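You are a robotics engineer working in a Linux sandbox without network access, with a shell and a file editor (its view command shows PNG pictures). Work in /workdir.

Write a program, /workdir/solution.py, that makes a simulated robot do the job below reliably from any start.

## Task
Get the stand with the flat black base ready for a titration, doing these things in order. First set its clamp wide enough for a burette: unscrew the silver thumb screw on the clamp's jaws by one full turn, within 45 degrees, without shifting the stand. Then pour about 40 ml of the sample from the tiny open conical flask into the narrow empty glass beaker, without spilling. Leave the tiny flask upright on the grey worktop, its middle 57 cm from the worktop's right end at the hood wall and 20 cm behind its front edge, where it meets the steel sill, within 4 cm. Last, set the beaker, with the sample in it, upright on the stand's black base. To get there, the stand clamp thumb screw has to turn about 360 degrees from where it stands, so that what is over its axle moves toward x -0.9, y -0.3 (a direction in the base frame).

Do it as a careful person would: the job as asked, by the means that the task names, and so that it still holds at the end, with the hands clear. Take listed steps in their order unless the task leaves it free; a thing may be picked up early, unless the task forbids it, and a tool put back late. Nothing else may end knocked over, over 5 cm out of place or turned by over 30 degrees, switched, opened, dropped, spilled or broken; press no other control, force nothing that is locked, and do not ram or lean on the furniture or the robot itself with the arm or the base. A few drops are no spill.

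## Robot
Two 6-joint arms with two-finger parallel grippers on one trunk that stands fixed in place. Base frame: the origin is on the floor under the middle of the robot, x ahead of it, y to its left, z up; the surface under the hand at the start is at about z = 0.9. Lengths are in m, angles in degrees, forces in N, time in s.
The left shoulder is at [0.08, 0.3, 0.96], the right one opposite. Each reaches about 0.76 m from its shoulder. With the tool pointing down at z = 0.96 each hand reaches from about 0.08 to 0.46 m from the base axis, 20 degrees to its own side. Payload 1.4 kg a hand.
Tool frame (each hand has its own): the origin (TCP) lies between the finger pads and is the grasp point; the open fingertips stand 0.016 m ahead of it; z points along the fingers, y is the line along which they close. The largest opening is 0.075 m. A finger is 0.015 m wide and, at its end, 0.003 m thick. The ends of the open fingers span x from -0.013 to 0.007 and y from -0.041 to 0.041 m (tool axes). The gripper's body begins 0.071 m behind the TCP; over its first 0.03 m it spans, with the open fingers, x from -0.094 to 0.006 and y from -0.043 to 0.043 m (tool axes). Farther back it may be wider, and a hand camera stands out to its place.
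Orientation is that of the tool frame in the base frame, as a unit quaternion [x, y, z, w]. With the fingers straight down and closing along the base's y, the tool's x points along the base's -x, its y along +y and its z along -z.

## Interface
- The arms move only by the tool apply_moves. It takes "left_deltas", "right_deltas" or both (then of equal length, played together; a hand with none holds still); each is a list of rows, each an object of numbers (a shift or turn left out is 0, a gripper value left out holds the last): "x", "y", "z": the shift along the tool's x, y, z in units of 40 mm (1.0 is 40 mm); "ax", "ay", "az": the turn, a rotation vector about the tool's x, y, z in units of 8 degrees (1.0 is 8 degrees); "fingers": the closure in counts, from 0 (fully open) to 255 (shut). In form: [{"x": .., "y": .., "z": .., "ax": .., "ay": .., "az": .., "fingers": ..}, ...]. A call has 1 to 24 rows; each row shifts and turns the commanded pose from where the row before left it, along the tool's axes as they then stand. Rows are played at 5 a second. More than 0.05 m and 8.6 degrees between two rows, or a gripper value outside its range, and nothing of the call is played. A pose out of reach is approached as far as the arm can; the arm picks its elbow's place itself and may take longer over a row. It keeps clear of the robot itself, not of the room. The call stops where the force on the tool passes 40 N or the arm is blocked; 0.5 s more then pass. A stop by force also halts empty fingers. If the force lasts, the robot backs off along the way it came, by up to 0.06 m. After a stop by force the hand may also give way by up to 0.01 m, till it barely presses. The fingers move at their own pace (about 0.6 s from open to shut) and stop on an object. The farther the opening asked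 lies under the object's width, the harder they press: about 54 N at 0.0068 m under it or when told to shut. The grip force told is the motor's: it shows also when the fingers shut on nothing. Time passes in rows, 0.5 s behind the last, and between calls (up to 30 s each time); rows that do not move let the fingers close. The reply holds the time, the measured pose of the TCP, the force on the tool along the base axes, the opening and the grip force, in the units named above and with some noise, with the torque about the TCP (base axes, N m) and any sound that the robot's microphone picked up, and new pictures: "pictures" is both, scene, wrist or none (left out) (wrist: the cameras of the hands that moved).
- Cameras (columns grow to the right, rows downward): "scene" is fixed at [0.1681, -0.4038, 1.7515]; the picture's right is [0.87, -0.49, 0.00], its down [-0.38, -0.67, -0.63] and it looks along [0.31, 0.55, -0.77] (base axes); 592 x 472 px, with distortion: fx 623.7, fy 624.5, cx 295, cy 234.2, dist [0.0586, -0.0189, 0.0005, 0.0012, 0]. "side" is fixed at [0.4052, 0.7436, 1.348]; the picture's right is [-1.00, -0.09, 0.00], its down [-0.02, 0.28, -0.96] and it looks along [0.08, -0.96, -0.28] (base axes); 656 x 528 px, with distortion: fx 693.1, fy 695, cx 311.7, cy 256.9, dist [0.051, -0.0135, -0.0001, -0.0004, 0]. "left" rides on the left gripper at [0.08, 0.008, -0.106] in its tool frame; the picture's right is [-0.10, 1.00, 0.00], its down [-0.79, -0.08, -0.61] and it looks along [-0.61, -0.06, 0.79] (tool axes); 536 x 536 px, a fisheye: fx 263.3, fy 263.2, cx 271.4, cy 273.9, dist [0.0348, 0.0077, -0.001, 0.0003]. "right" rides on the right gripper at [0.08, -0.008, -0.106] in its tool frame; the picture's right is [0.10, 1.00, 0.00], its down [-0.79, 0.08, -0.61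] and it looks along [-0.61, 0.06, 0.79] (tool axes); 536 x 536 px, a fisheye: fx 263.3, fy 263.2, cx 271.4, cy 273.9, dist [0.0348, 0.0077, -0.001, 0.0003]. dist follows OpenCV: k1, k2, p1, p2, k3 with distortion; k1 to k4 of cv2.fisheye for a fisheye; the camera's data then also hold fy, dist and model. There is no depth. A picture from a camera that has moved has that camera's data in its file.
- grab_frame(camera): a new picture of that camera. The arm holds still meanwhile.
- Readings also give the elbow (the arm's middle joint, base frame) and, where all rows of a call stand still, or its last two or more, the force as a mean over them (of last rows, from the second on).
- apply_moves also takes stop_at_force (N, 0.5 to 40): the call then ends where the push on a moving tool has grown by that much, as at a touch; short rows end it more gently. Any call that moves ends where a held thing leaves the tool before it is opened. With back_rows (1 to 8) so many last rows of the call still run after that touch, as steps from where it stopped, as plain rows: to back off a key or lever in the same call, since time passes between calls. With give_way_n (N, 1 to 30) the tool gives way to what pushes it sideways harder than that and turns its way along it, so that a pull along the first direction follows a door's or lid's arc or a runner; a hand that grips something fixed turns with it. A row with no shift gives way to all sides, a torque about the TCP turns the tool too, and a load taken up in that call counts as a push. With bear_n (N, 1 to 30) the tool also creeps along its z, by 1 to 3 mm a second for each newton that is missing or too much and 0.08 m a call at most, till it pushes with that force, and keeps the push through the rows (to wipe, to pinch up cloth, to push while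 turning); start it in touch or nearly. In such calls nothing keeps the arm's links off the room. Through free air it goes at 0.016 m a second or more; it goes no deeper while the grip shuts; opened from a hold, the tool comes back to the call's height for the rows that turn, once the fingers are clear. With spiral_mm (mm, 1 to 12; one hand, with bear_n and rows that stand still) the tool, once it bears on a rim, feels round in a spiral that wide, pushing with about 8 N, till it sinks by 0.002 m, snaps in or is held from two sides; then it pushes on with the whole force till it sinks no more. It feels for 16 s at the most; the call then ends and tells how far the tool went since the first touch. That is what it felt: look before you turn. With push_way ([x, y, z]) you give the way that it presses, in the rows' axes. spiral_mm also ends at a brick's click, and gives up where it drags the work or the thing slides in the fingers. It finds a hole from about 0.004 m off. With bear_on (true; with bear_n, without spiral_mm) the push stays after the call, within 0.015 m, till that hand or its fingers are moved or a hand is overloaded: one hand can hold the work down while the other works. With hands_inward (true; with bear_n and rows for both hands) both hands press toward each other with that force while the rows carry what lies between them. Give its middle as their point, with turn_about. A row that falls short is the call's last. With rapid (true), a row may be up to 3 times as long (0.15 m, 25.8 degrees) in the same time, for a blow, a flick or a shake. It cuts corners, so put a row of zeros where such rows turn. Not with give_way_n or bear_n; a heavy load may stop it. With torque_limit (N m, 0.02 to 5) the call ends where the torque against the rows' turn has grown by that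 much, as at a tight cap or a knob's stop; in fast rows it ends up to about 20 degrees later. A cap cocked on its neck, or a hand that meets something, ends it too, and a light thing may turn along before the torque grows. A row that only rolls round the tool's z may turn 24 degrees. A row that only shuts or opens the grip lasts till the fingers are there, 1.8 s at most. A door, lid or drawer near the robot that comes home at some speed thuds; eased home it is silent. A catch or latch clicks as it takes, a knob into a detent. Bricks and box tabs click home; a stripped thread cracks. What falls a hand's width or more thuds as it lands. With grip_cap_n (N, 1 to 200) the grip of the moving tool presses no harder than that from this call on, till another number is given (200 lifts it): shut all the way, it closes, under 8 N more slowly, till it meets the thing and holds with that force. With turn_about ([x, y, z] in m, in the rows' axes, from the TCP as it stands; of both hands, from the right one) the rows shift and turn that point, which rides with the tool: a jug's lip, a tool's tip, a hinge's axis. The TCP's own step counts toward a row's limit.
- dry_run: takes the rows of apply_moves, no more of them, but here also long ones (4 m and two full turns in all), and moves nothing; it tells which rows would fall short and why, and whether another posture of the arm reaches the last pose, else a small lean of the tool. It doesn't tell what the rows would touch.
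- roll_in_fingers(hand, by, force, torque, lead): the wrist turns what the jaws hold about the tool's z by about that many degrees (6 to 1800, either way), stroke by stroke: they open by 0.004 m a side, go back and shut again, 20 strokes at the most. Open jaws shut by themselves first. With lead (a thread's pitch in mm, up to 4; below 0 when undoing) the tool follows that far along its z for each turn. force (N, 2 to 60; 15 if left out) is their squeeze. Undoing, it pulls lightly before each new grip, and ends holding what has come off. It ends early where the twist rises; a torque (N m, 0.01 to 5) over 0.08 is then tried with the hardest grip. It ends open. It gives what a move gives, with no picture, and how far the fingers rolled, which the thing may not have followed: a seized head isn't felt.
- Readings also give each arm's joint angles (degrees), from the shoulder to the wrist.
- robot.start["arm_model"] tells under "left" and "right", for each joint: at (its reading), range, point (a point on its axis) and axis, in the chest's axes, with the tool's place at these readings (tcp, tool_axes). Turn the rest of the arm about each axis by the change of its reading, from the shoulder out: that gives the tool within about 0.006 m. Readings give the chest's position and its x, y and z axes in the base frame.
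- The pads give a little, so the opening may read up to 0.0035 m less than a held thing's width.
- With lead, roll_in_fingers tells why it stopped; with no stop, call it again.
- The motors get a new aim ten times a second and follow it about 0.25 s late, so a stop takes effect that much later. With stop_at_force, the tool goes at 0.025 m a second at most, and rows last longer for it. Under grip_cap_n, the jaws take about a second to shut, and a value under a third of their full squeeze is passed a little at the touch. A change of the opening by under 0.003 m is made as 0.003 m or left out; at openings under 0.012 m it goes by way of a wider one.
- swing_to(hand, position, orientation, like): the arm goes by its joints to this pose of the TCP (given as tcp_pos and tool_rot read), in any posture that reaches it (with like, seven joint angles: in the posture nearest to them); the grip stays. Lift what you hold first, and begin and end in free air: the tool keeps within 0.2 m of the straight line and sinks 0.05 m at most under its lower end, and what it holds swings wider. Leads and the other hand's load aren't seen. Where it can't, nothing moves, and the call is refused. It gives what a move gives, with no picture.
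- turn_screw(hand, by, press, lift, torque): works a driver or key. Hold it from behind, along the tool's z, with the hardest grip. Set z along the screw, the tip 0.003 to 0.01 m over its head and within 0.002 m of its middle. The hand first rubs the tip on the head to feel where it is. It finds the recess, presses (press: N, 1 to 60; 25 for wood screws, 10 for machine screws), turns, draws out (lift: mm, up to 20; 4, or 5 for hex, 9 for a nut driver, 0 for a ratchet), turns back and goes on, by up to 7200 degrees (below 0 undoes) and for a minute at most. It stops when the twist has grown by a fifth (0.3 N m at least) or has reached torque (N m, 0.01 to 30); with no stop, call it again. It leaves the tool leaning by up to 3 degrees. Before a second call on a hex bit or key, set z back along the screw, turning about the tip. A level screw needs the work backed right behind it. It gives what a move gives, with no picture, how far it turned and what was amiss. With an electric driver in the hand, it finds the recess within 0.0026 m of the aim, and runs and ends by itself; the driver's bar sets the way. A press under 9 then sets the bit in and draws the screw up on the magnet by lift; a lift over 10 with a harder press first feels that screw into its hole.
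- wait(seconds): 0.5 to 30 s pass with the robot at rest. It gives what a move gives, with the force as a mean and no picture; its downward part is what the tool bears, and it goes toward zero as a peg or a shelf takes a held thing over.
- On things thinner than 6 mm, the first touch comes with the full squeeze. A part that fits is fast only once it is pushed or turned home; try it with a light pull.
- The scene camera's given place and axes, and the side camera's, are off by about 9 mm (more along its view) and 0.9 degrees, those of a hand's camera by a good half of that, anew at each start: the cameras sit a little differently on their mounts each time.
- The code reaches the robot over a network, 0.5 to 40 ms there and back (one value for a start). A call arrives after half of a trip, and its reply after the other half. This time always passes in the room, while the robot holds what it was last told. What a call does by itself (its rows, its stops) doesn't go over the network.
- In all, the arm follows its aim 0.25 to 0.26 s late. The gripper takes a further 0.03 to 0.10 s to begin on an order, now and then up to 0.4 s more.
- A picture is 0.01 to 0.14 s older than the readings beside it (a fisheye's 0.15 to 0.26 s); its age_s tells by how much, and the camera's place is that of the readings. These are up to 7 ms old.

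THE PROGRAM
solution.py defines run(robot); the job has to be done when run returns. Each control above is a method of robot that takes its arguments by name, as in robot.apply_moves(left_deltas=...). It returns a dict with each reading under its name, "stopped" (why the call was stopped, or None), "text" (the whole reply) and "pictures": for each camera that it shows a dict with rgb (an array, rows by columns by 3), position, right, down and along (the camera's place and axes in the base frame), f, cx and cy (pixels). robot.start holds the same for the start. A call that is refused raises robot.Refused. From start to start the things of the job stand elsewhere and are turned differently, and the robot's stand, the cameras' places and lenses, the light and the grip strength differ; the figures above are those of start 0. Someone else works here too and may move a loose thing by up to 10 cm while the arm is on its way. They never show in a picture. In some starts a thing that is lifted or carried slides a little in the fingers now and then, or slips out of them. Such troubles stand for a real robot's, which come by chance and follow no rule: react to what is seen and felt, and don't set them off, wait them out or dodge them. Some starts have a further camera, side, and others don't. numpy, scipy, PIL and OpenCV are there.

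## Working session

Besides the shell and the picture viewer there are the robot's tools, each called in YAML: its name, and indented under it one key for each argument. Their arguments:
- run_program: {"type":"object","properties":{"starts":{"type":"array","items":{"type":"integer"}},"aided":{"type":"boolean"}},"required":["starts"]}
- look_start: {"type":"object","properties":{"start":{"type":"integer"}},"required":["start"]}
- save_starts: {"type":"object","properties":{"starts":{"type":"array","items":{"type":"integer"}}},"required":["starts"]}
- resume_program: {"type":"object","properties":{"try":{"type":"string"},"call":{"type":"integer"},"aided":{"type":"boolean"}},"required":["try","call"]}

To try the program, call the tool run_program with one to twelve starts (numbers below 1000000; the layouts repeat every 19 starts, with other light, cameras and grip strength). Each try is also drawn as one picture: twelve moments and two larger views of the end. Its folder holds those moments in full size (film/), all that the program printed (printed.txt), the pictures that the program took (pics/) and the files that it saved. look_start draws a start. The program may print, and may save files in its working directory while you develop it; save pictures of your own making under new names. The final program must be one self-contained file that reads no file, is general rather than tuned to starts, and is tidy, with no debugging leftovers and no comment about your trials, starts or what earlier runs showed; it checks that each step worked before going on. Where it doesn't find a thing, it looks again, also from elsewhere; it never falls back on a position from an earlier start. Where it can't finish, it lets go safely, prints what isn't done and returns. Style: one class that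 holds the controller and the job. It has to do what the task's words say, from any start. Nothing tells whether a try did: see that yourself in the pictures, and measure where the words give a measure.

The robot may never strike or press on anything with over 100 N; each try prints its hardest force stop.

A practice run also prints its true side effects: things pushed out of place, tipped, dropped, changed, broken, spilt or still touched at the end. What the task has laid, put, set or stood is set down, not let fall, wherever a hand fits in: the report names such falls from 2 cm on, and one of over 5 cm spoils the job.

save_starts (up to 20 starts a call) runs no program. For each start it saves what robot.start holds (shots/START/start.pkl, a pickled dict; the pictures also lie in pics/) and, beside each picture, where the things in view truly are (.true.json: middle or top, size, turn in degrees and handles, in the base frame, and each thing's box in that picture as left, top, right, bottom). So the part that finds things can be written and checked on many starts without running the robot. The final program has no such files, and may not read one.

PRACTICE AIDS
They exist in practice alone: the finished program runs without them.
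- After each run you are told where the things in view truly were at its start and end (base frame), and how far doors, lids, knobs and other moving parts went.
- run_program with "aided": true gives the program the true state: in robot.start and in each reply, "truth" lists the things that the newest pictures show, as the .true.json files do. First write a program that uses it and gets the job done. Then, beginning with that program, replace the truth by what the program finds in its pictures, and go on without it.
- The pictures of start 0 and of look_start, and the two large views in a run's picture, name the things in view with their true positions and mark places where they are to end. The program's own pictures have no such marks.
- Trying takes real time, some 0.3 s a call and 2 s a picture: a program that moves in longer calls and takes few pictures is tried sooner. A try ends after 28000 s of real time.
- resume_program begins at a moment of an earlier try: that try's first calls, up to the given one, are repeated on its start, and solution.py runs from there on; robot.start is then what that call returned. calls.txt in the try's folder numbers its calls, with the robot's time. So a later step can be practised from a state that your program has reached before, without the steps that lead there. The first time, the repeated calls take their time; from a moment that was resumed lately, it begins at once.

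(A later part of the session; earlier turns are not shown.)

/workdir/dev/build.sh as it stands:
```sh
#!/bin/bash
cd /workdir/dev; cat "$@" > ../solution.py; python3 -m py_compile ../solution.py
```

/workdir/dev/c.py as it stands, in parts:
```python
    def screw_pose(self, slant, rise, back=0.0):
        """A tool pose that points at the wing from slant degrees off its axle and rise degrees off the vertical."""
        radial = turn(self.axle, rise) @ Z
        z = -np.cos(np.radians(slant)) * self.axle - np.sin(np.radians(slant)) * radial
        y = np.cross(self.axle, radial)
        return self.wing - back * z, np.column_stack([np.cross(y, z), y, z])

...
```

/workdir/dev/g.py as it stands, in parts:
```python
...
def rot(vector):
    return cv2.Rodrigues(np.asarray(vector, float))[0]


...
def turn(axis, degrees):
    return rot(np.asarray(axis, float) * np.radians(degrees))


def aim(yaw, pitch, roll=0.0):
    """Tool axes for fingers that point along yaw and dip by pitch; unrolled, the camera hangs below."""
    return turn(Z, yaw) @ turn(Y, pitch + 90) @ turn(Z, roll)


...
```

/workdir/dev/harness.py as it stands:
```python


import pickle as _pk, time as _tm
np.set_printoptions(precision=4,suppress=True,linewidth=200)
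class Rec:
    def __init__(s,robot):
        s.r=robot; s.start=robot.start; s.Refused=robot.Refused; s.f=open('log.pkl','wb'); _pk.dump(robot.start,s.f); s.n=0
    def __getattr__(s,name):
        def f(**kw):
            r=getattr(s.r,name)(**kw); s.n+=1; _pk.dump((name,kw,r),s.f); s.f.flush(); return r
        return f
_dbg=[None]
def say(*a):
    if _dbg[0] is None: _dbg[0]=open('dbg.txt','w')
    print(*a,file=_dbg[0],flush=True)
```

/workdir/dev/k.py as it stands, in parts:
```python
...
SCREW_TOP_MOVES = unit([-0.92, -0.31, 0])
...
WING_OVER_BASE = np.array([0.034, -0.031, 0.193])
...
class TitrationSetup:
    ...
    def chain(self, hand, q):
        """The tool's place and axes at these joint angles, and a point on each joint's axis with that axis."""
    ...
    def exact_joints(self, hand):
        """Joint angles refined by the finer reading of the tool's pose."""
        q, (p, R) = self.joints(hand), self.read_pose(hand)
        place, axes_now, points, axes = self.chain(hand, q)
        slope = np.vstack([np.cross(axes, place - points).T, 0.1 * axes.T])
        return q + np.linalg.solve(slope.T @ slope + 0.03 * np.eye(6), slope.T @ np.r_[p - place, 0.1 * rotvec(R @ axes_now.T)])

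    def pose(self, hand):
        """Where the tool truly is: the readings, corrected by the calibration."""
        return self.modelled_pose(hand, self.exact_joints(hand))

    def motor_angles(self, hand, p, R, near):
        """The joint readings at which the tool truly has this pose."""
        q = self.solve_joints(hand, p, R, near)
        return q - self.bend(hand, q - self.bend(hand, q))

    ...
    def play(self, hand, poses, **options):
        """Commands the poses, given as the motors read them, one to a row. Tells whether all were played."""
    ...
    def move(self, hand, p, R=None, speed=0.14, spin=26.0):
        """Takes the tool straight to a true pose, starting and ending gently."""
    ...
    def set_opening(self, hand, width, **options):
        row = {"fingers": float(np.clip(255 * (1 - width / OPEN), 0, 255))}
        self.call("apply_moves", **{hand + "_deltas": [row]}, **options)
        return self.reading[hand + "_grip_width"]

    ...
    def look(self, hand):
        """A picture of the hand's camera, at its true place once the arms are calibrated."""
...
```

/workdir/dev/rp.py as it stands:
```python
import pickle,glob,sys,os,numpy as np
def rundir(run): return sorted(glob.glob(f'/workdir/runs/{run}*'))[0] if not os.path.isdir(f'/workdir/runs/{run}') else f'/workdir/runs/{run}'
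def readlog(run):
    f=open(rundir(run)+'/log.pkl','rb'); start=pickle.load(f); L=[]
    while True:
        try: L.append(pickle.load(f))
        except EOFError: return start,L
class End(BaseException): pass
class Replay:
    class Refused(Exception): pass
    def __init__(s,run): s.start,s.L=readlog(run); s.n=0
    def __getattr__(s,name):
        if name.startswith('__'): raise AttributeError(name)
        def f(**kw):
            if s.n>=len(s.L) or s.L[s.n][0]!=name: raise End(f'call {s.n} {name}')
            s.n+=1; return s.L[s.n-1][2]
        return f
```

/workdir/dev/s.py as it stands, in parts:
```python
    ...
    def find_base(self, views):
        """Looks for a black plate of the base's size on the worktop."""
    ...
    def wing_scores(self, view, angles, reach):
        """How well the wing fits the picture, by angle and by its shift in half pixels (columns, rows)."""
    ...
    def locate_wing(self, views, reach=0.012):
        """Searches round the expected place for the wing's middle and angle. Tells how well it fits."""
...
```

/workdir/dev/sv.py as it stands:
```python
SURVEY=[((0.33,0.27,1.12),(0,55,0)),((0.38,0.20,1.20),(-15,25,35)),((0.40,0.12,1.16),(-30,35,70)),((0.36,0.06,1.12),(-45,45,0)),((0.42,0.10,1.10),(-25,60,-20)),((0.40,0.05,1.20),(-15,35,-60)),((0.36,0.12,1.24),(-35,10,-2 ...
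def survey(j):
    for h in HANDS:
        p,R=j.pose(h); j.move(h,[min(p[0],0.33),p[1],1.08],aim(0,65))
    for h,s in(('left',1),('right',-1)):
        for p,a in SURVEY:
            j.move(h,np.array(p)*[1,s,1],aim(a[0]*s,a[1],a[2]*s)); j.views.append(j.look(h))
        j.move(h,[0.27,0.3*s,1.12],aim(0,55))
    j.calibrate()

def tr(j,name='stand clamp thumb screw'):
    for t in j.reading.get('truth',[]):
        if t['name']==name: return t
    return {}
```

```bash
cd /workdir/dev; export OMP_NUM_THREADS=1; cat > e7.py <<'E'

def run(robot):
    r=Rec(robot); j=TitrationSetup(r); survey(j); h='right'; arm=j.arms[h]
    b=j.base=j.find_base(j.views); j.axle=np.cross(Z,SCREW_TOP_MOVES); j.wing=b[:3]+rot(b[3]*Z)@WING_OVER_BASE
    j.move(h,j.wing+[-0.13,-0.08,0.04],aim(25,35,-30)); V=[]
    for al,ph,d in((85,65,0.06),(70,85,0.06),(62,58,0.055),(50,72,0.05)):
        j.move(h,*j.screw_pose(al,ph,d)); V.append(j.look(h))
    a,s=j.locate_wing(V,0.008)
    def see(tag):
        v=j.look(h); A=np.arange(0,180,3); sc=j.wing_scores(v,A,6); k=np.unravel_index(sc.argmax(),sc.shape); t=tr(j)
        say(tag,'seen',A[k[0]],np.array(k[1:])/2-6,sc.max().round(2),'TRUE',t.get('now'),round((t.get('now',0)-21)%180,1),t.get('pivot'),t.get('axis'),j.reading['t'],'w',j.reading['right_grip_width'],j.reading['right_grip_force'])
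    def gp(rise,back=0):
        p,R=j.screw_pose(np.interp(rise,[48,90],[48,45]),rise,back); return p+0.0065*j.axle+0.006*turn(j.axle,rise)@Z,R
    corr={}
    def step(r0,r1,learn=None,fix=False):
        n=max(1,round(abs(r1-r0)/2)); rs=np.linspace(r0,r1,n+1); q=j.exact_joints(h); qs=[]
        for x in rs: q=j.motor_angles(h,*gp(x),q); qs.append(q)
        c0=corr.get(r0,np.zeros(6)); c1=corr.get(r1,np.zeros(6))
        cm=[qs[k]+(c0+(c1-c0)*k/n if r1>r0 or fix else 0) for k in range(1,n+1)]
        j.play(h,[j.chain(h,c)[:2] for c in cm+cm[-1:]])
        now=j.exact_joints(h); p,R=j.pose(h); P,_=gp(r1)
        say('  ',r1,'res',np.degrees(now-cm[-1]).round(2),'dir',np.sign(qs[-1]-qs[-2]),'err',((p-P)@R*1000).round(1),j.reading['right_contact_force'])
        if learn: corr[r1]=c1+learn*(qs[-1]-now)
    K=[48,58,68,78,88,97,106]
    j.set_opening(h,0.04); j.move(h,*gp(50,0.03)); j.move(h,*gp(50),speed=0.03); see('in')
    for rep in range(2):
        step(50,46); step(46,48,learn=1)
        for a,b in zip(K,K[1:]): step(a,b,learn=1)
        see('top')
        if rep==0:
            for a,b in zip(K[::-1],K[-2:0:-1]): step(a,b)
            step(58,50)
        else: step(106,50)
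    for s in range(6):
        step(50,46); step(46,48); see('ready')
        j.set_opening(h,0,grip_cap_n=12); see('pinched')
        for a,b in zip(K,K[1:]): step(a,b)
        see('turned'); j.set_opening(h,0.04); see('open'); step(106,50)
    j.move(h,*gp(55,0.06)); see('end')
    j.move(h,j.wing+[-0.13,-0.08,0.06],aim(25,35,-30)); see('end')
E
./build.sh g.py k.py s.py c.py harness.py sv.py e7.py
```

```text
(no output)
```

run_program:
  starts: [0]
  aided: true

```text
start 0: the program ran to its end; ended at 270 s after 175 calls; force stops 0; side effects: none; picture: runs/007_start0/film.png
truly, at the start (base frame, m): stand clamp thumb screw middle [0.557, -0.092, 1.11], turned to 0.0 degrees (shut 0.0, open 720.0); tiny conical flask middle [0.46, 0.15, 0.953], turned -90.0 degrees; narrow beaker middle [0.447, 0.059, 0.941], turned -32.0 degrees; hood worktop middle [0.725, 0.905, 0.885], turned -90.0 degrees; retort stand base top [0.517, -0.087, 0.919], turned -90.0 degrees; heat knob middle [0.429, 0.335, 0.966], turned to 0.0 degrees (shut 0.0, open 270.0); spare hose middle [0.427, -0.26, 0.892]; pliers middle [0.471, -0.341, 0.907], turned 173.0 degrees; stir knob middle [0.429, 0.24, 0.966], turned to 90.0 degrees (shut 0.0, open 270.0); pliers handle middle [0.457, -0.368, 0.907], turned to -0.0 degrees (shut 0.0, open 24.0); funnel adaptor middle [0.58, -0.329, 1.059], turned -90.0 degrees; filter flask middle [0.58, -0.321, 0.975], turned -90.0 degrees; funnel clamp middle [0.58, -0.366, 1.09], turned -90.0 degrees; white wipe middle [0.492, -0.436, 0.901], its own corners [[0.436, -0.409, 0.901], [0.439, -0.409, 0.902], [0.548, -0.412, 0.902], [0.545, -0.412, 0.901]], 55% lying open; filter funnel middle [0.58, -0.322, 1.167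], turned -62.0 degrees; hotplate stirrer middle [0.513, 0.288, 1.15], turned -90.0 degrees
truly, at the end (base frame, m): stand clamp thumb screw middle [0.552, -0.092, 1.11], turned to 120.7 degrees (shut 0.0, open 720.0); tiny conical flask middle [0.46, 0.15, 0.953], turned -90.0 degrees; narrow beaker middle [0.447, 0.059, 0.941], turned -32.0 degrees; hood worktop middle [0.725, 0.905, 0.885], turned -90.0 degrees; retort stand base top [0.513, -0.087, 0.919], turned -90.0 degrees; stand clamp jaw middle [0.522, -0.074, 1.109], turned to 0.1 degrees (shut 0.0, open 55.0); filter funnel middle [0.58, -0.323, 1.167], turned -63.0 degrees; heat knob middle [0.429, 0.335, 0.966], turned to 0.0 degrees (shut 0.0, open 270.0); funnel adaptor middle [0.58, -0.329, 1.059], turned -91.0 degrees; stir knob middle [0.429, 0.24, 0.966], turned to 90.0 degrees (shut 0.0, open 270.0); funnel clamp middle [0.579, -0.367, 1.09], turned -91.0 degrees; retort stand middle [0.525, -0.065, 1.21], turned -90.0 degrees; spare hose middle [0.428, -0.26, 0.892]; large flask middle [0.548, 0.29, 1.101], turned -104.0 degrees; thermometer middle [0.548, 0.286, 1.166], turned -135.0 degrees; filter flask middle [0.58, -0.322, 0.975], turned -91.0 degrees
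truly, parts that move: stand clamp thumb screw turns from 0 (shut) to 720 (open) degrees: 0 at the start, 0 to 120.7 on the way, 120.7 at the end; heat knob turns from 0 (shut) to 270 (open) degrees: 0 at the start, 0 to 0 on the way, 0 at the end; stir knob turns from 0 (shut) to 270 (open) degrees: 90 at the start, 90 to 90 on the way, 90 at the end; pliers handle turns from 0 (shut) to 24 (open) degrees: -0 at the start, -0 to -0 on the way, -0 at the end; cold water valve turns from 0 (shut) to 180 (open) degrees: 180 at the start, 180 to 180 on the way, 180 at the end; air valve turns from 0 (shut) to 180 (open) degrees: -0 at the start, -0 to -0 on the way, -0 at the end; stand clamp jaw turns from 0 (shut) to 55 (open) degrees: 0.1 at the start, 0.1 to 0.1 on the way, 0.1 at the end; hotplate power switch turns from -11 (shut) to 11 (open) degrees: 11 at the start, 11 to 11 on the way, 11 at the end
```

```bash
cd /workdir/runs; cut -c1-170 007*/dbg.txt | head -96 | tail -94
```

```text
in seen 162 [-0.5  1.5] 0.65 TRUE 0.0 159.0 [0.553, -0.08, 1.11] [0.32, -0.95, 0.0] 79.8 w 0.0401 0.0
   46 res [-0.15 -0.66  0.48 -0.37  0.05 -0.02] dir [ 1.  1. -1.  1.  1. -1.] err [-1.2 -1.6 -3.4] [-4.8, -0.4, -4.3]
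   48 res [-0.11  0.66 -0.12  0.38  0.25 -0.14] dir [-1. -1.  1. -1. -1.  1.] err [4.7 3.7 2.6] [4.2, 0.4, 1.2]
   58 res [ 0.11  0.61 -0.65  0.83  0.87 -0.25] dir [-1. -1.  1. -1. -1.  1.] err [3.5 2.1 1.8] [5.0, 0.1, 1.8]
   68 res [ 0.24  0.74 -0.91  1.28  0.72 -0.18] dir [-1. -1.  1. -1. -1.  1.] err [2.5 2.9 3. ] [5.4, 0.8, 1.6]
   78 res [ 0.21  0.38 -0.51  0.16  0.24 -0.08] dir [-1.  1.  1. -1. -1.  1.] err [ 0.6 -0.5  2.1] [2.9, 0.8, 1.3]
   88 res [ 0.21 -0.46 -0.48  0.17  0.33 -0.3 ] dir [-1.  1.  1. -1. -1.  1.] err [-0.8 -7.3  0.7] [1.0, -0.1, 4.1]
   97 res [ 0.22 -0.65 -0.37  0.64  0.52 -0.29] dir [ 1.  1.  1. -1.  1.  1.] err [ 0.  -6.3  1.1] [-0.5, 0.3, 0.7]
   106 res [ 0.13 -0.5  -0.33  0.62  0.13 -0.28] dir [ 1.  1.  1. -1.  1.  1.] err [ 0.3 -4.5  1.6] [0.0, 0.1, 2.3]
top seen 108 [-4.   3.5] 0.69 TRUE 0.0 159.0 [0.553, -0.08, 1.11] [0.32, -0.95, 0.0] 92.2 w 0.0401 0.0
   97 res [ 0.12  0.84  0.45 -0.76  0.18  0.1 ] dir [-1. -1. -1.  1. -1. -1.] err [-0.3  8.   0.4] [-0.1, -0.7, -2.4]
   88 res [ 0.18  0.67  0.63 -0.93  0.33  0.39] dir [ 1. -1. -1.  1.  1. -1.] err [0.4 7.6 1.4] [-1.6, -0.1, -2.6]
   78 res [ 0.03  0.85  0.68 -1.25  0.17  0.6 ] dir [ 1. -1. -1.  1.  1. -1.] err [3.  8.1 2.4] [0.1, 0.3, -1.7]
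   68 res [-0.14 -0.19  0.32 -0.6  -0.21  0.41] dir [ 1.  1. -1.  1.  1. -1.] err [-0.1 -0.9 -1.1] [-2.5, -0.9, -2.3]
   58 res [-0.04 -0.63  0.8  -1.06 -0.03  0.27] dir [ 1.  1. -1.  1.  1. -1.] err [-1.4 -1.7 -1.7] [-4.3, -0.5, -2.5]
   50 res [-0.03 -0.77  1.02 -1.43 -0.01  0.39] dir [ 1.  1. -1.  1.  1. -1.] err [-1.4 -2.4 -1.9] [-6.0, -0.9, -3.8]
   46 res [-0.06 -0.8   0.96 -1.35 -0.14  0.6 ] dir [ 1.  1. -1.  1.  1. -1.] err [-1.7 -2.6 -2.2] [-1.0, -0.2, -0.5]
   48 res [-0.12  1.11 -0.84  0.17  0.18  0.23] dir [-1. -1.  1. -1. -1.  1.] err [ 0.8 -2.9  0.6] [5.4, 0.3, 1.7]
   58 res [ 0.1   0.62 -0.17 -0.09  0.86  0.09] dir [-1. -1.  1. -1. -1.  1.] err [1.  0.4 0.9] [3.1, 0.9, 1.5]
   68 res [ 0.34  0.61 -0.22  0.17  0.61  0.15] dir [-1. -1.  1. -1. -1.  1.] err [-0.9  0.8  0.8] [2.3, 0.8, 0.7]
   78 res [ 0.4   0.73 -0.13 -0.29  0.71  0.21] dir [-1.  1.  1. -1. -1.  1.] err [1.  4.5 1.8] [3.9, 1.6, 0.3]
   88 res [ 0.33 -0.63 -0.34  0.44  0.78 -0.29] dir [-1.  1.  1. -1. -1.  1.] err [-0.1  0.7 -0. ] [-0.8, 0.9, 2.4]
   97 res [ 0.22 -0.64 -0.65  1.17  0.22 -0.28] dir [ 1.  1.  1. -1.  1.  1.] err [-0.2  0.   0.8] [-2.4, -0.8, 1.5]
   106 res [ 0.15 -0.52 -0.45  0.85  0.05 -0.35] dir [ 1.  1.  1. -1.  1.  1.] err [ 0.  -0.1  0.5] [1.0, -0.2, 2.3]
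top seen 117 [-6.   2.5] 0.64 TRUE 0.0 159.0 [0.553, -0.08, 1.11] [0.32, -0.95, 0.0] 114.5 w 0.0401 0.1
   50 res [-0.03 -0.32 -0.08 -0.41 -0.1   0.56] dir [ 1.  1. -1.  1.  1. -1.] err [-1.8 -3.3 -2. ] [-5.6, -1.0, -2.1]
   46 res [-0.07 -0.79  0.86 -1.37 -0.23  0.78] dir [ 1.  1. -1.  1.  1. -1.] err [-2.2 -3.2 -2.4] [-3.2, -0.5, -1.6]
   48 res [-0.11  1.05 -1.18 -0.06  0.09  0.39] dir [-1. -1.  1. -1. -1.  1.] err [-1.3 -3.2 -1.2] [5.4, 0.7, 3.2]
ready seen 162 [-2.   2.5] 0.69 TRUE 0.0 159.0 [0.553, -0.08, 1.11] [0.32, -0.95, 0.0] 123.7 w 0.0399 0.1
pinched seen 159 [-0.5  1. ] 0.42 TRUE 0.2 159.2 [0.553, -0.08, 1.11] [0.32, -0.95, 0.0] 126.0 w 0.0186 14.1
   58 res [ 0.22  0.61 -0.43  0.15  1.4   0.25] dir [-1. -1.  1. -1. -1.  1.] err [ 0.2 -0.8 -0.3] [5.2, -0.3, 2.4]
   68 res [ 0.15  0.44 -0.15 -0.02  0.61  0.85] dir [-1. -1.  1. -1. -1.  1.] err [ 0.7 -1.  -1.8] [3.0, -0.5, 1.8]
   78 res [ 0.23  0.58 -0.45  0.35  0.78  0.31] dir [-1.  1.  1. -1. -1.  1.] err [ 0.9 -1.3 -1.5] [2.0, 0.0, 0.9]
   88 res [ 0.13 -0.71 -0.67  1.    0.58 -0.21] dir [-1.  1.  1. -1. -1.  1.] err [ 1.1 -1.2 -0.9] [-1.6, -0.9, 2.6]
   97 res [ 0.15 -0.32 -0.6  -0.19  0.34  0.05] dir [ 1.  1.  1. -1.  1.  1.] err [ 1.  -1.5 -0.4] [1.1, 1.6, 2.1]
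   106 res [ 0.11 -0.63 -0.51  0.57  0.4  -0.21] dir [ 1.  1.  1. -1.  1.  1.] err [ 1.4 -2.3 -0.3] [1.0, -0.1, 2.7]
turned seen 108 [-3.5  2. ] 0.63 TRUE 62.0 41.0 [0.553, -0.081, 1.11] [0.31, -0.95, 0.0] 136.4 w 0.0182 11.9
open seen 102 [-5. -5.] 0.59 TRUE 62.0 41.0 [0.553, -0.081, 1.11] [0.31, -0.95, 0.0] 137.5 w 0.0403 0.0
   50 res [-0.09 -0.53  0.5  -0.95 -0.31  0.38] dir [ 1.  1. -1.  1.  1. -1.] err [-1.8 -2.9 -1.9] [0.2, -0.3, 0.6]
   46 res [-0.01 -0.91  1.16 -1.46 -0.15  0.5 ] dir [ 1.  1. -1.  1.  1. -1.] err [-2.3 -2.4 -2. ] [-5.1, -0.7, -3.5]
   48 res [-0.07  0.99 -1.27  0.13  0.1   0.19] dir [-1. -1.  1. -1. -1.  1.] err [-2.1 -3.5 -1.5] [5.7, -0.1, 1.7]
ready seen 48 [0.5 1.5] 0.54 TRUE 62.0 41.0 [0.553, -0.081, 1.11] [0.31, -0.95, 0.0] 146.8 w 0.0403 0.1
pinched seen 51 [1. 3.] 0.21 TRUE 62.6 41.6 [0.552, -0.081, 1.11] [0.31, -0.95, 0.0] 150.4 w 0.0049 12.0
   58 res [ 0.19  0.42 -0.28  0.2   1.15  0.33] dir [-1. -1.  1. -1. -1.  1.] err [-1.  -0.7 -0.9] [3.9, -0.6, 3.2]
   68 res [ 0.38  0.23  0.17 -0.25  1.02  0.38] dir [-1. -1.  1. -1. -1.  1.] err [-0.3 -0.9 -1.2] [2.9, 0.3, 1.8]
   78 res [ 0.22  0.52 -0.47  0.45  0.57  0.92] dir [-1.  1.  1. -1. -1.  1.] err [ 0.2 -1.2 -1.6] [3.5, -0.1, 2.3]
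   88 res [ 0.14 -0.7  -0.81  1.31  0.19 -0.19] dir [-1.  1.  1. -1. -1.  1.] err [ 0.1 -1.  -0.4] [-2.5, -0.9, 1.4]
   97 res [ 0.13 -0.31 -0.71  0.02 -0.08 -0.04] dir [ 1.  1.  1. -1.  1.  1.] err [ 0.2 -1.5  0. ] [0.7, -1.1, 2.3]
   106 res [ 0.02 -0.44 -0.68  0.37 -0.22 -0.2 ] dir [ 1.  1.  1. -1.  1.  1.] err [ 0.7 -2.2 -0.1] [-1.8, 0.1, 2.9]
turned seen 108 [-5.5 -6. ] 0.32 TRUE 119.3 98.3 [0.552, -0.081, 1.11] [0.31, -0.95, 0.0] 160.7 w 0.0051 12.3
open seen 99 [-6.  -5.5] 0.71 TRUE 119.4 98.4 [0.552, -0.081, 1.11] [0.31, -0.95, 0.0] 161.9 w 0.0401 0.2
   50 res [ 0.   -0.99  1.44 -1.71  0.19  0.64] dir [ 1.  1. -1.  1.  1. -1.] err [-1.2 -1.6 -2. ] [-3.5, -0.7, -1.2]
   46 res [-0.09 -0.57  0.46 -0.58 -0.12  0.09] dir [ 1.  1. -1.  1.  1. -1.] err [-1.6 -2.  -2.4] [-5.6, -0.8, -3.3]
   48 res [-0.12  0.61  0.1  -1.21  0.31  0.28] dir [-1. -1.  1. -1. -1.  1.] err [ 0.1 -1.6 -0.5] [5.3, 0.2, 1.6]
ready seen 102 [-1.5  3.5] 0.67 TRUE 119.4 98.4 [0.552, -0.081, 1.11] [0.31, -0.95, 0.0] 171.1 w 0.0401 0.1
pinched seen 78 [-1.5  3. ] 0.26 TRUE 79.6 58.6 [0.553, -0.081, 1.11] [0.31, -0.95, 0.0] 173.7 w 0.007 0.5
   58 res [ 0.26  0.49 -0.12 -0.26  1.33  0.34] dir [-1. -1.  1. -1. -1.  1.] err [-0.3 -0.8 -0. ] [4.1, 0.5, 2.5]
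   68 res [ 0.25  0.73 -0.72  0.76  0.63  0.15] dir [-1. -1.  1. -1. -1.  1.] err [ 0.8 -1.  -0.6] [2.9, 0.0, 1.6]
   78 res [ 0.21  0.67 -0.44  0.07  0.56  1.02] dir [-1.  1.  1. -1. -1.  1.] err [ 0.7 -1.1 -1.2] [4.1, 1.5, 1.1]
   88 res [ 0.19 -0.52 -0.34 -0.17  0.68  0.22] dir [-1.  1.  1. -1. -1.  1.] err [ 0.9 -1.  -0.6] [-0.4, -0.4, 2.0]
   97 res [ 0.25 -0.53 -0.66  0.52  0.55 -0.15] dir [ 1.  1.  1. -1.  1.  1.] err [ 0.9 -1.4  0. ] [0.0, 0.2, 2.3]
   106 res [ 0.22 -0.65 -0.55  0.77  0.44 -0.4 ] dir [ 1.  1.  1. -1.  1.  1.] err [ 0.9 -2.2  0.4] [-0.1, 0.6, 2.3]
turned seen 102 [-1. -6.] 0.3 TRUE 119.2 98.2 [0.552, -0.081, 1.11] [0.31, -0.95, 0.0] 184.0 w 0.0051 12.3
open seen 102 [-6.  -3.5] 0.72 TRUE 119.4 98.4 [0.552, -0.081, 1.11] [0.31, -0.95, 0.0] 185.4 w 0.0401 0.1
   50 res [-0.16 -0.8   1.31 -1.62 -0.22  0.37] dir [ 1.  1. -1.  1.  1. -1.] err [-0.6 -1.5 -1.9] [-3.6, -0.7, -3.4]
   46 res [ 0.05 -0.69  0.84 -1.29  0.05  0.52] dir [ 1.  1. -1.  1.  1. -1.] err [-1.7 -2.6 -1.5] [-8.8, -1.5, -5.2]
   48 res [ 0.02  0.62 -0.36 -1.17  0.41  0.62] dir [-1. -1.  1. -1. -1.  1.] err [-1.5 -4.1 -0.9] [4.7, -0.6, 2.6]
ready seen 99 [-1.5  2.5] 0.62 TRUE 119.4 98.4 [0.552, -0.081, 1.11] [0.31, -0.95, 0.0] 194.7 w 0.0401 0.0
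pinched seen 54 [-1.   4.5] 0.37 TRUE 80.9 59.9 [0.552, -0.081, 1.11] [0.31, -0.95, 0.0] 197.2 w 0.0091 1.0
   58 res [ 0.26  0.38  0.13 -0.48  1.23  0.45] dir [-1. -1.  1. -1. -1.  1.] err [-0.7 -0.4  0. ] [0.3, -0.5, -0.5]
   68 res [ 0.2   0.63 -0.4   0.26  0.51  0.25] dir [-1. -1.  1. -1. -1.  1.] err [ 0.7 -1.  -0.9] [4.7, 0.6, 1.5]
   78 res [ 0.19  0.68 -0.53  0.18  0.58  1.24] dir [-1.  1.  1. -1. -1.  1.] err [ 1.  -1.1 -1.3] [2.8, 1.3, 0.5]
   88 res [ 0.28 -0.55 -0.43  0.    0.69  0.32] dir [-1.  1.  1. -1. -1.  1.] err [ 0.3 -1.2  0. ] [2.0, -0.8, 2.8]
   97 res [ 0.14 -0.13 -0.62 -0.59  0.32  0.16] dir [ 1.  1.  1. -1.  1.  1.] err [ 1.3 -1.4 -0.2] [0.0, -1.1, 3.4]
   106 res [ 0.23 -0.47 -0.57  0.25  0.56 -0.21] dir [ 1.  1.  1. -1.  1.  1.] err [ 1.1 -2.4  0.4] [0.1, -0.6, 2.3]
turned seen 102 [-2.  -5.5] 0.3 TRUE 119.4 98.4 [0.552, -0.082, 1.11] [0.31, -0.95, 0.0] 207.6 w 0.0051 11.9
open seen 105 [-5. -6.] 0.77 TRUE 119.4 98.4 [0.552, -0.082, 1.11] [0.31, -0.95, 0.0] 208.7 w 0.0401 0.1
   50 res [-0.07 -0.81  1.79 -1.63  0.18  0.66] dir [ 1.  1. -1.  1.  1. -1.] err [ 1.   2.  -0.5] [-5.7, -1.4, -3.2]
   46 res [-0.06 -1.14  1.87 -2.29  0.26  0.68] dir [ 1.  1. -1.  1.  1. -1.] err [-0.1 -2.1 -2. ] [0.1, -0.4, -0.3]
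   48 res [-0.05  0.97 -0.87 -0.56  0.4   0.4 ] dir [-1. -1.  1. -1. -1.  1.] err [-0.5 -3.4 -0.6] [5.3, -0.9, 3.4]
ready seen 108 [-1.  2.] 0.62 TRUE 119.4 98.4 [0.552, -0.082, 1.11] [0.31, -0.95, 0.0] 218.0 w 0.0401 0.1
pinched seen 51 [1.5 2. ] 0.19 TRUE 69.0 48.0 [0.552, -0.082, 1.11] [0.31, -0.95, 0.0] 221.3 w 0.0049 11.5
   58 res [ 0.3   0.69 -0.1  -0.51  0.63  0.44] dir [-1. -1.  1. -1. -1.  1.] err [-1.5 -0.4  1.8] [3.0, -0.1, 2.5]
   68 res [ 0.25  0.93 -0.31 -0.35 -0.07  0.28] dir [-1. -1.  1. -1. -1.  1.] err [ 0.1 -0.5  1.1] [1.6, 0.0, 1.7]
   78 res [ 0.24  0.28 -2.46  3.65  0.78  8.83] dir [-1.  1.  1. -1. -1.  1.] err [-0.8 -1.1 -2.5] [7.1, 1.8, 13.1]
   88 res [ 0.19 -3.47 -3.38  8.52 -1.39 17.02] dir [-1.  1.  1. -1. -1.  1.] err [-12.5  -1.6  -2.3] [-3.2, -1.0, 24.2]
   97 res [-0.06  0.5  -1.12 -1.48 -1.09  0.45] dir [ 1.  1.  1. -1.  1.  1.] err [ 0.3 -2.   1. ] [-0.5, -2.2, 1.0]
   106 res [ 0.13  0.47 -0.96 -1.53 -0.23 -0.2 ] dir [ 1.  1.  1. -1.  1.  1.] err [ 0.4 -2.7  1.1] [-3.6, 0.5, 3.1]
turned seen 111 [-3.5 -5. ] 0.24 TRUE 120.7 99.7 [0.548, -0.08, 1.11] [0.32, -0.95, 0.0] 232.2 w 0.0051 9.8
open seen 105 [-6. -6.] 0.71 TRUE 120.7 99.7 [0.548, -0.08, 1.11] [0.32, -0.95, 0.0] 233.5 w 0.0401 0.0
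   50 res [ 0.08  0.02  0.79 -1.65  0.12  0.36] dir [ 1.  1. -1.  1.  1. -1.] err [ 2.  -0.6  2.4] [-5.2, -1.2, -3.5]
   46 res [ 0.04 -0.36  1.46 -2.27 -0.14  0.51] dir [ 1.  1. -1.  1.  1. -1.] err [ 1.4 -1.   2.2] [-5.4, -0.3, -3.2]
   48 res [ 0.01  1.87 -0.67 -0.35  0.19  0.3 ] dir [-1. -1.  1. -1. -1.  1.] err [3.8 2.8 5.4] [5.6, -0.4, 1.8]
ready seen 105 [-6.   1.5] 0.5 TRUE 120.7 99.7 [0.548, -0.08, 1.11] [0.32, -0.95, 0.0] 242.8 w 0.0401 0.0
```

View /workdir/runs/007_start0/film.png

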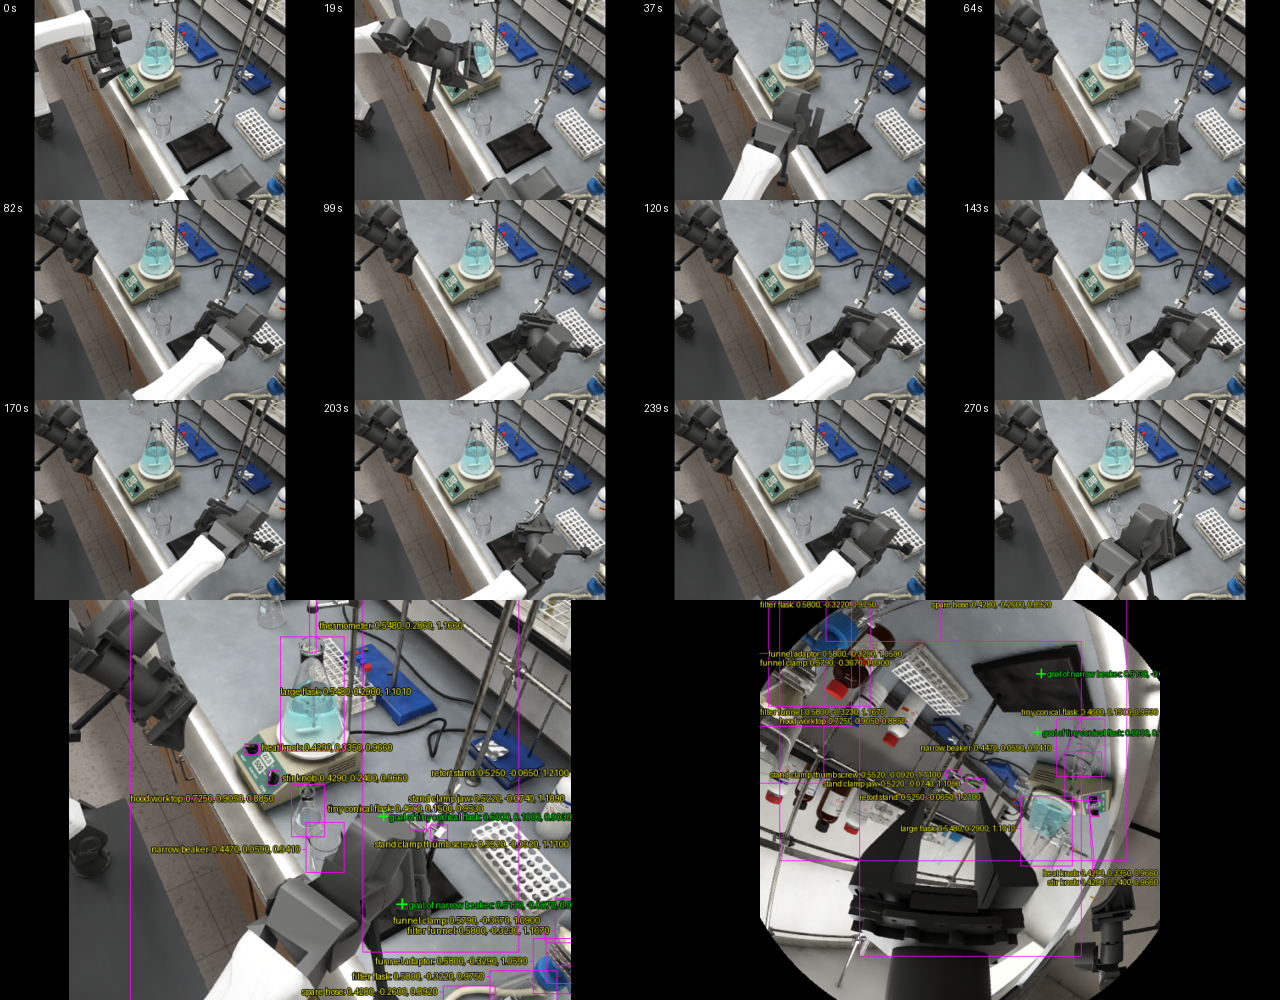

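```bash
cd /workdir/dev; export OMP_NUM_THREADS=1; ls ../runs/007_start0/film; python3 - <<'E'
import rp
s,L=rp.readlog('007')
last={}
for k,(n,kw,r) in enumerate(L):
    for t in r.get('truth',[]) or []:
        if any(w in t['name'] for w in('funnel','filter')):
            key=(t.get('centre'),t.get('yaw'))
            if last.get(t['name'])!=key: print(k,r['t'],t); last[t['name']]=key
E
```

```text
00_0s.png
01_19s.png
02_37s.png
03_64s.png
04_82s.png
05_99s.png
06_120s.png
07_143s.png
08_170s.png
09_203s.png
10_239s.png
11_270s.png
0 1.8 {'name': 'funnel adaptor', 'centre': [0.58, -0.329, 1.059], 'size': [0.058, 0.042, 0.118], 'yaw': -90.0, 'tilt': 0, 'foot_top_z': [1.0, 1.118]}
0 1.8 {'name': 'filter flask', 'centre': [0.58, -0.321, 0.975], 'size': [0.095, 0.095, 0.151], 'yaw': -90.0, 'tilt': 0, 'foot_top_z': [0.9, 1.051]}
0 1.8 {'name': 'funnel clamp', 'centre': [0.58, -0.366, 1.09], 'size': [0.124, 0.048, 0.081], 'yaw': -90.0, 'tilt': 0, 'foot_top_z': [1.049, 1.13]}
0 1.8 {'name': 'filter funnel', 'centre': [0.58, -0.322, 1.167], 'size': [0.074, 0.073, 0.097], 'yaw': -62.0, 'tilt': 0, 'foot_top_z': [1.118, 1.215]}
171 266.1 {'name': 'filter funnel', 'centre': [0.578, -0.331, 1.167], 'size': [0.074, 0.073, 0.097], 'yaw': -62.0, 'tilt': 2, 'foot_top_z': [1.117, 1.218]}
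171 266.1 {'name': 'funnel adaptor', 'centre': [0.579, -0.334, 1.06], 'size': [0.058, 0.042, 0.118], 'yaw': -90.0, 'tilt': 2, 'foot_top_z': [1.0, 1.12]}
171 266.1 {'name': 'funnel clamp', 'centre': [0.579, -0.372, 1.089], 'size': [0.124, 0.048, 0.081], 'yaw': -90.0, 'tilt': 2, 'foot_top_z': [1.047, 1.132]}
171 266.1 {'name': 'filter flask', 'centre': [0.58, -0.324, 0.977], 'size': [0.095, 0.095, 0.151], 'yaw': -90.0, 'tilt': 2, 'foot_top_z': [0.899, 1.054]}
173 269.7 {'name': 'filter funnel', 'centre': [0.58, -0.323, 1.167], 'size': [0.074, 0.073, 0.097], 'yaw': -63.0, 'tilt': 0, 'foot_top_z': [1.118, 1.215]}
173 269.7 {'name': 'funnel adaptor', 'centre': [0.58, -0.329, 1.059], 'size': [0.058, 0.042, 0.118], 'yaw': -91.0, 'tilt': 0, 'foot_top_z': [1.0, 1.118]}
173 269.7 {'name': 'funnel clamp', 'centre': [0.579, -0.367, 1.09], 'size': [0.124, 0.048, 0.081], 'yaw': -91.0, 'tilt': 0, 'foot_top_z': [1.049, 1.13]}
173 269.7 {'name': 'filter flask', 'centre': [0.58, -0.322, 0.975], 'size': [0.095, 0.095, 0.151], 'yaw': -91.0, 'tilt': 0, 'foot_top_z': [0.9, 1.051]}
```

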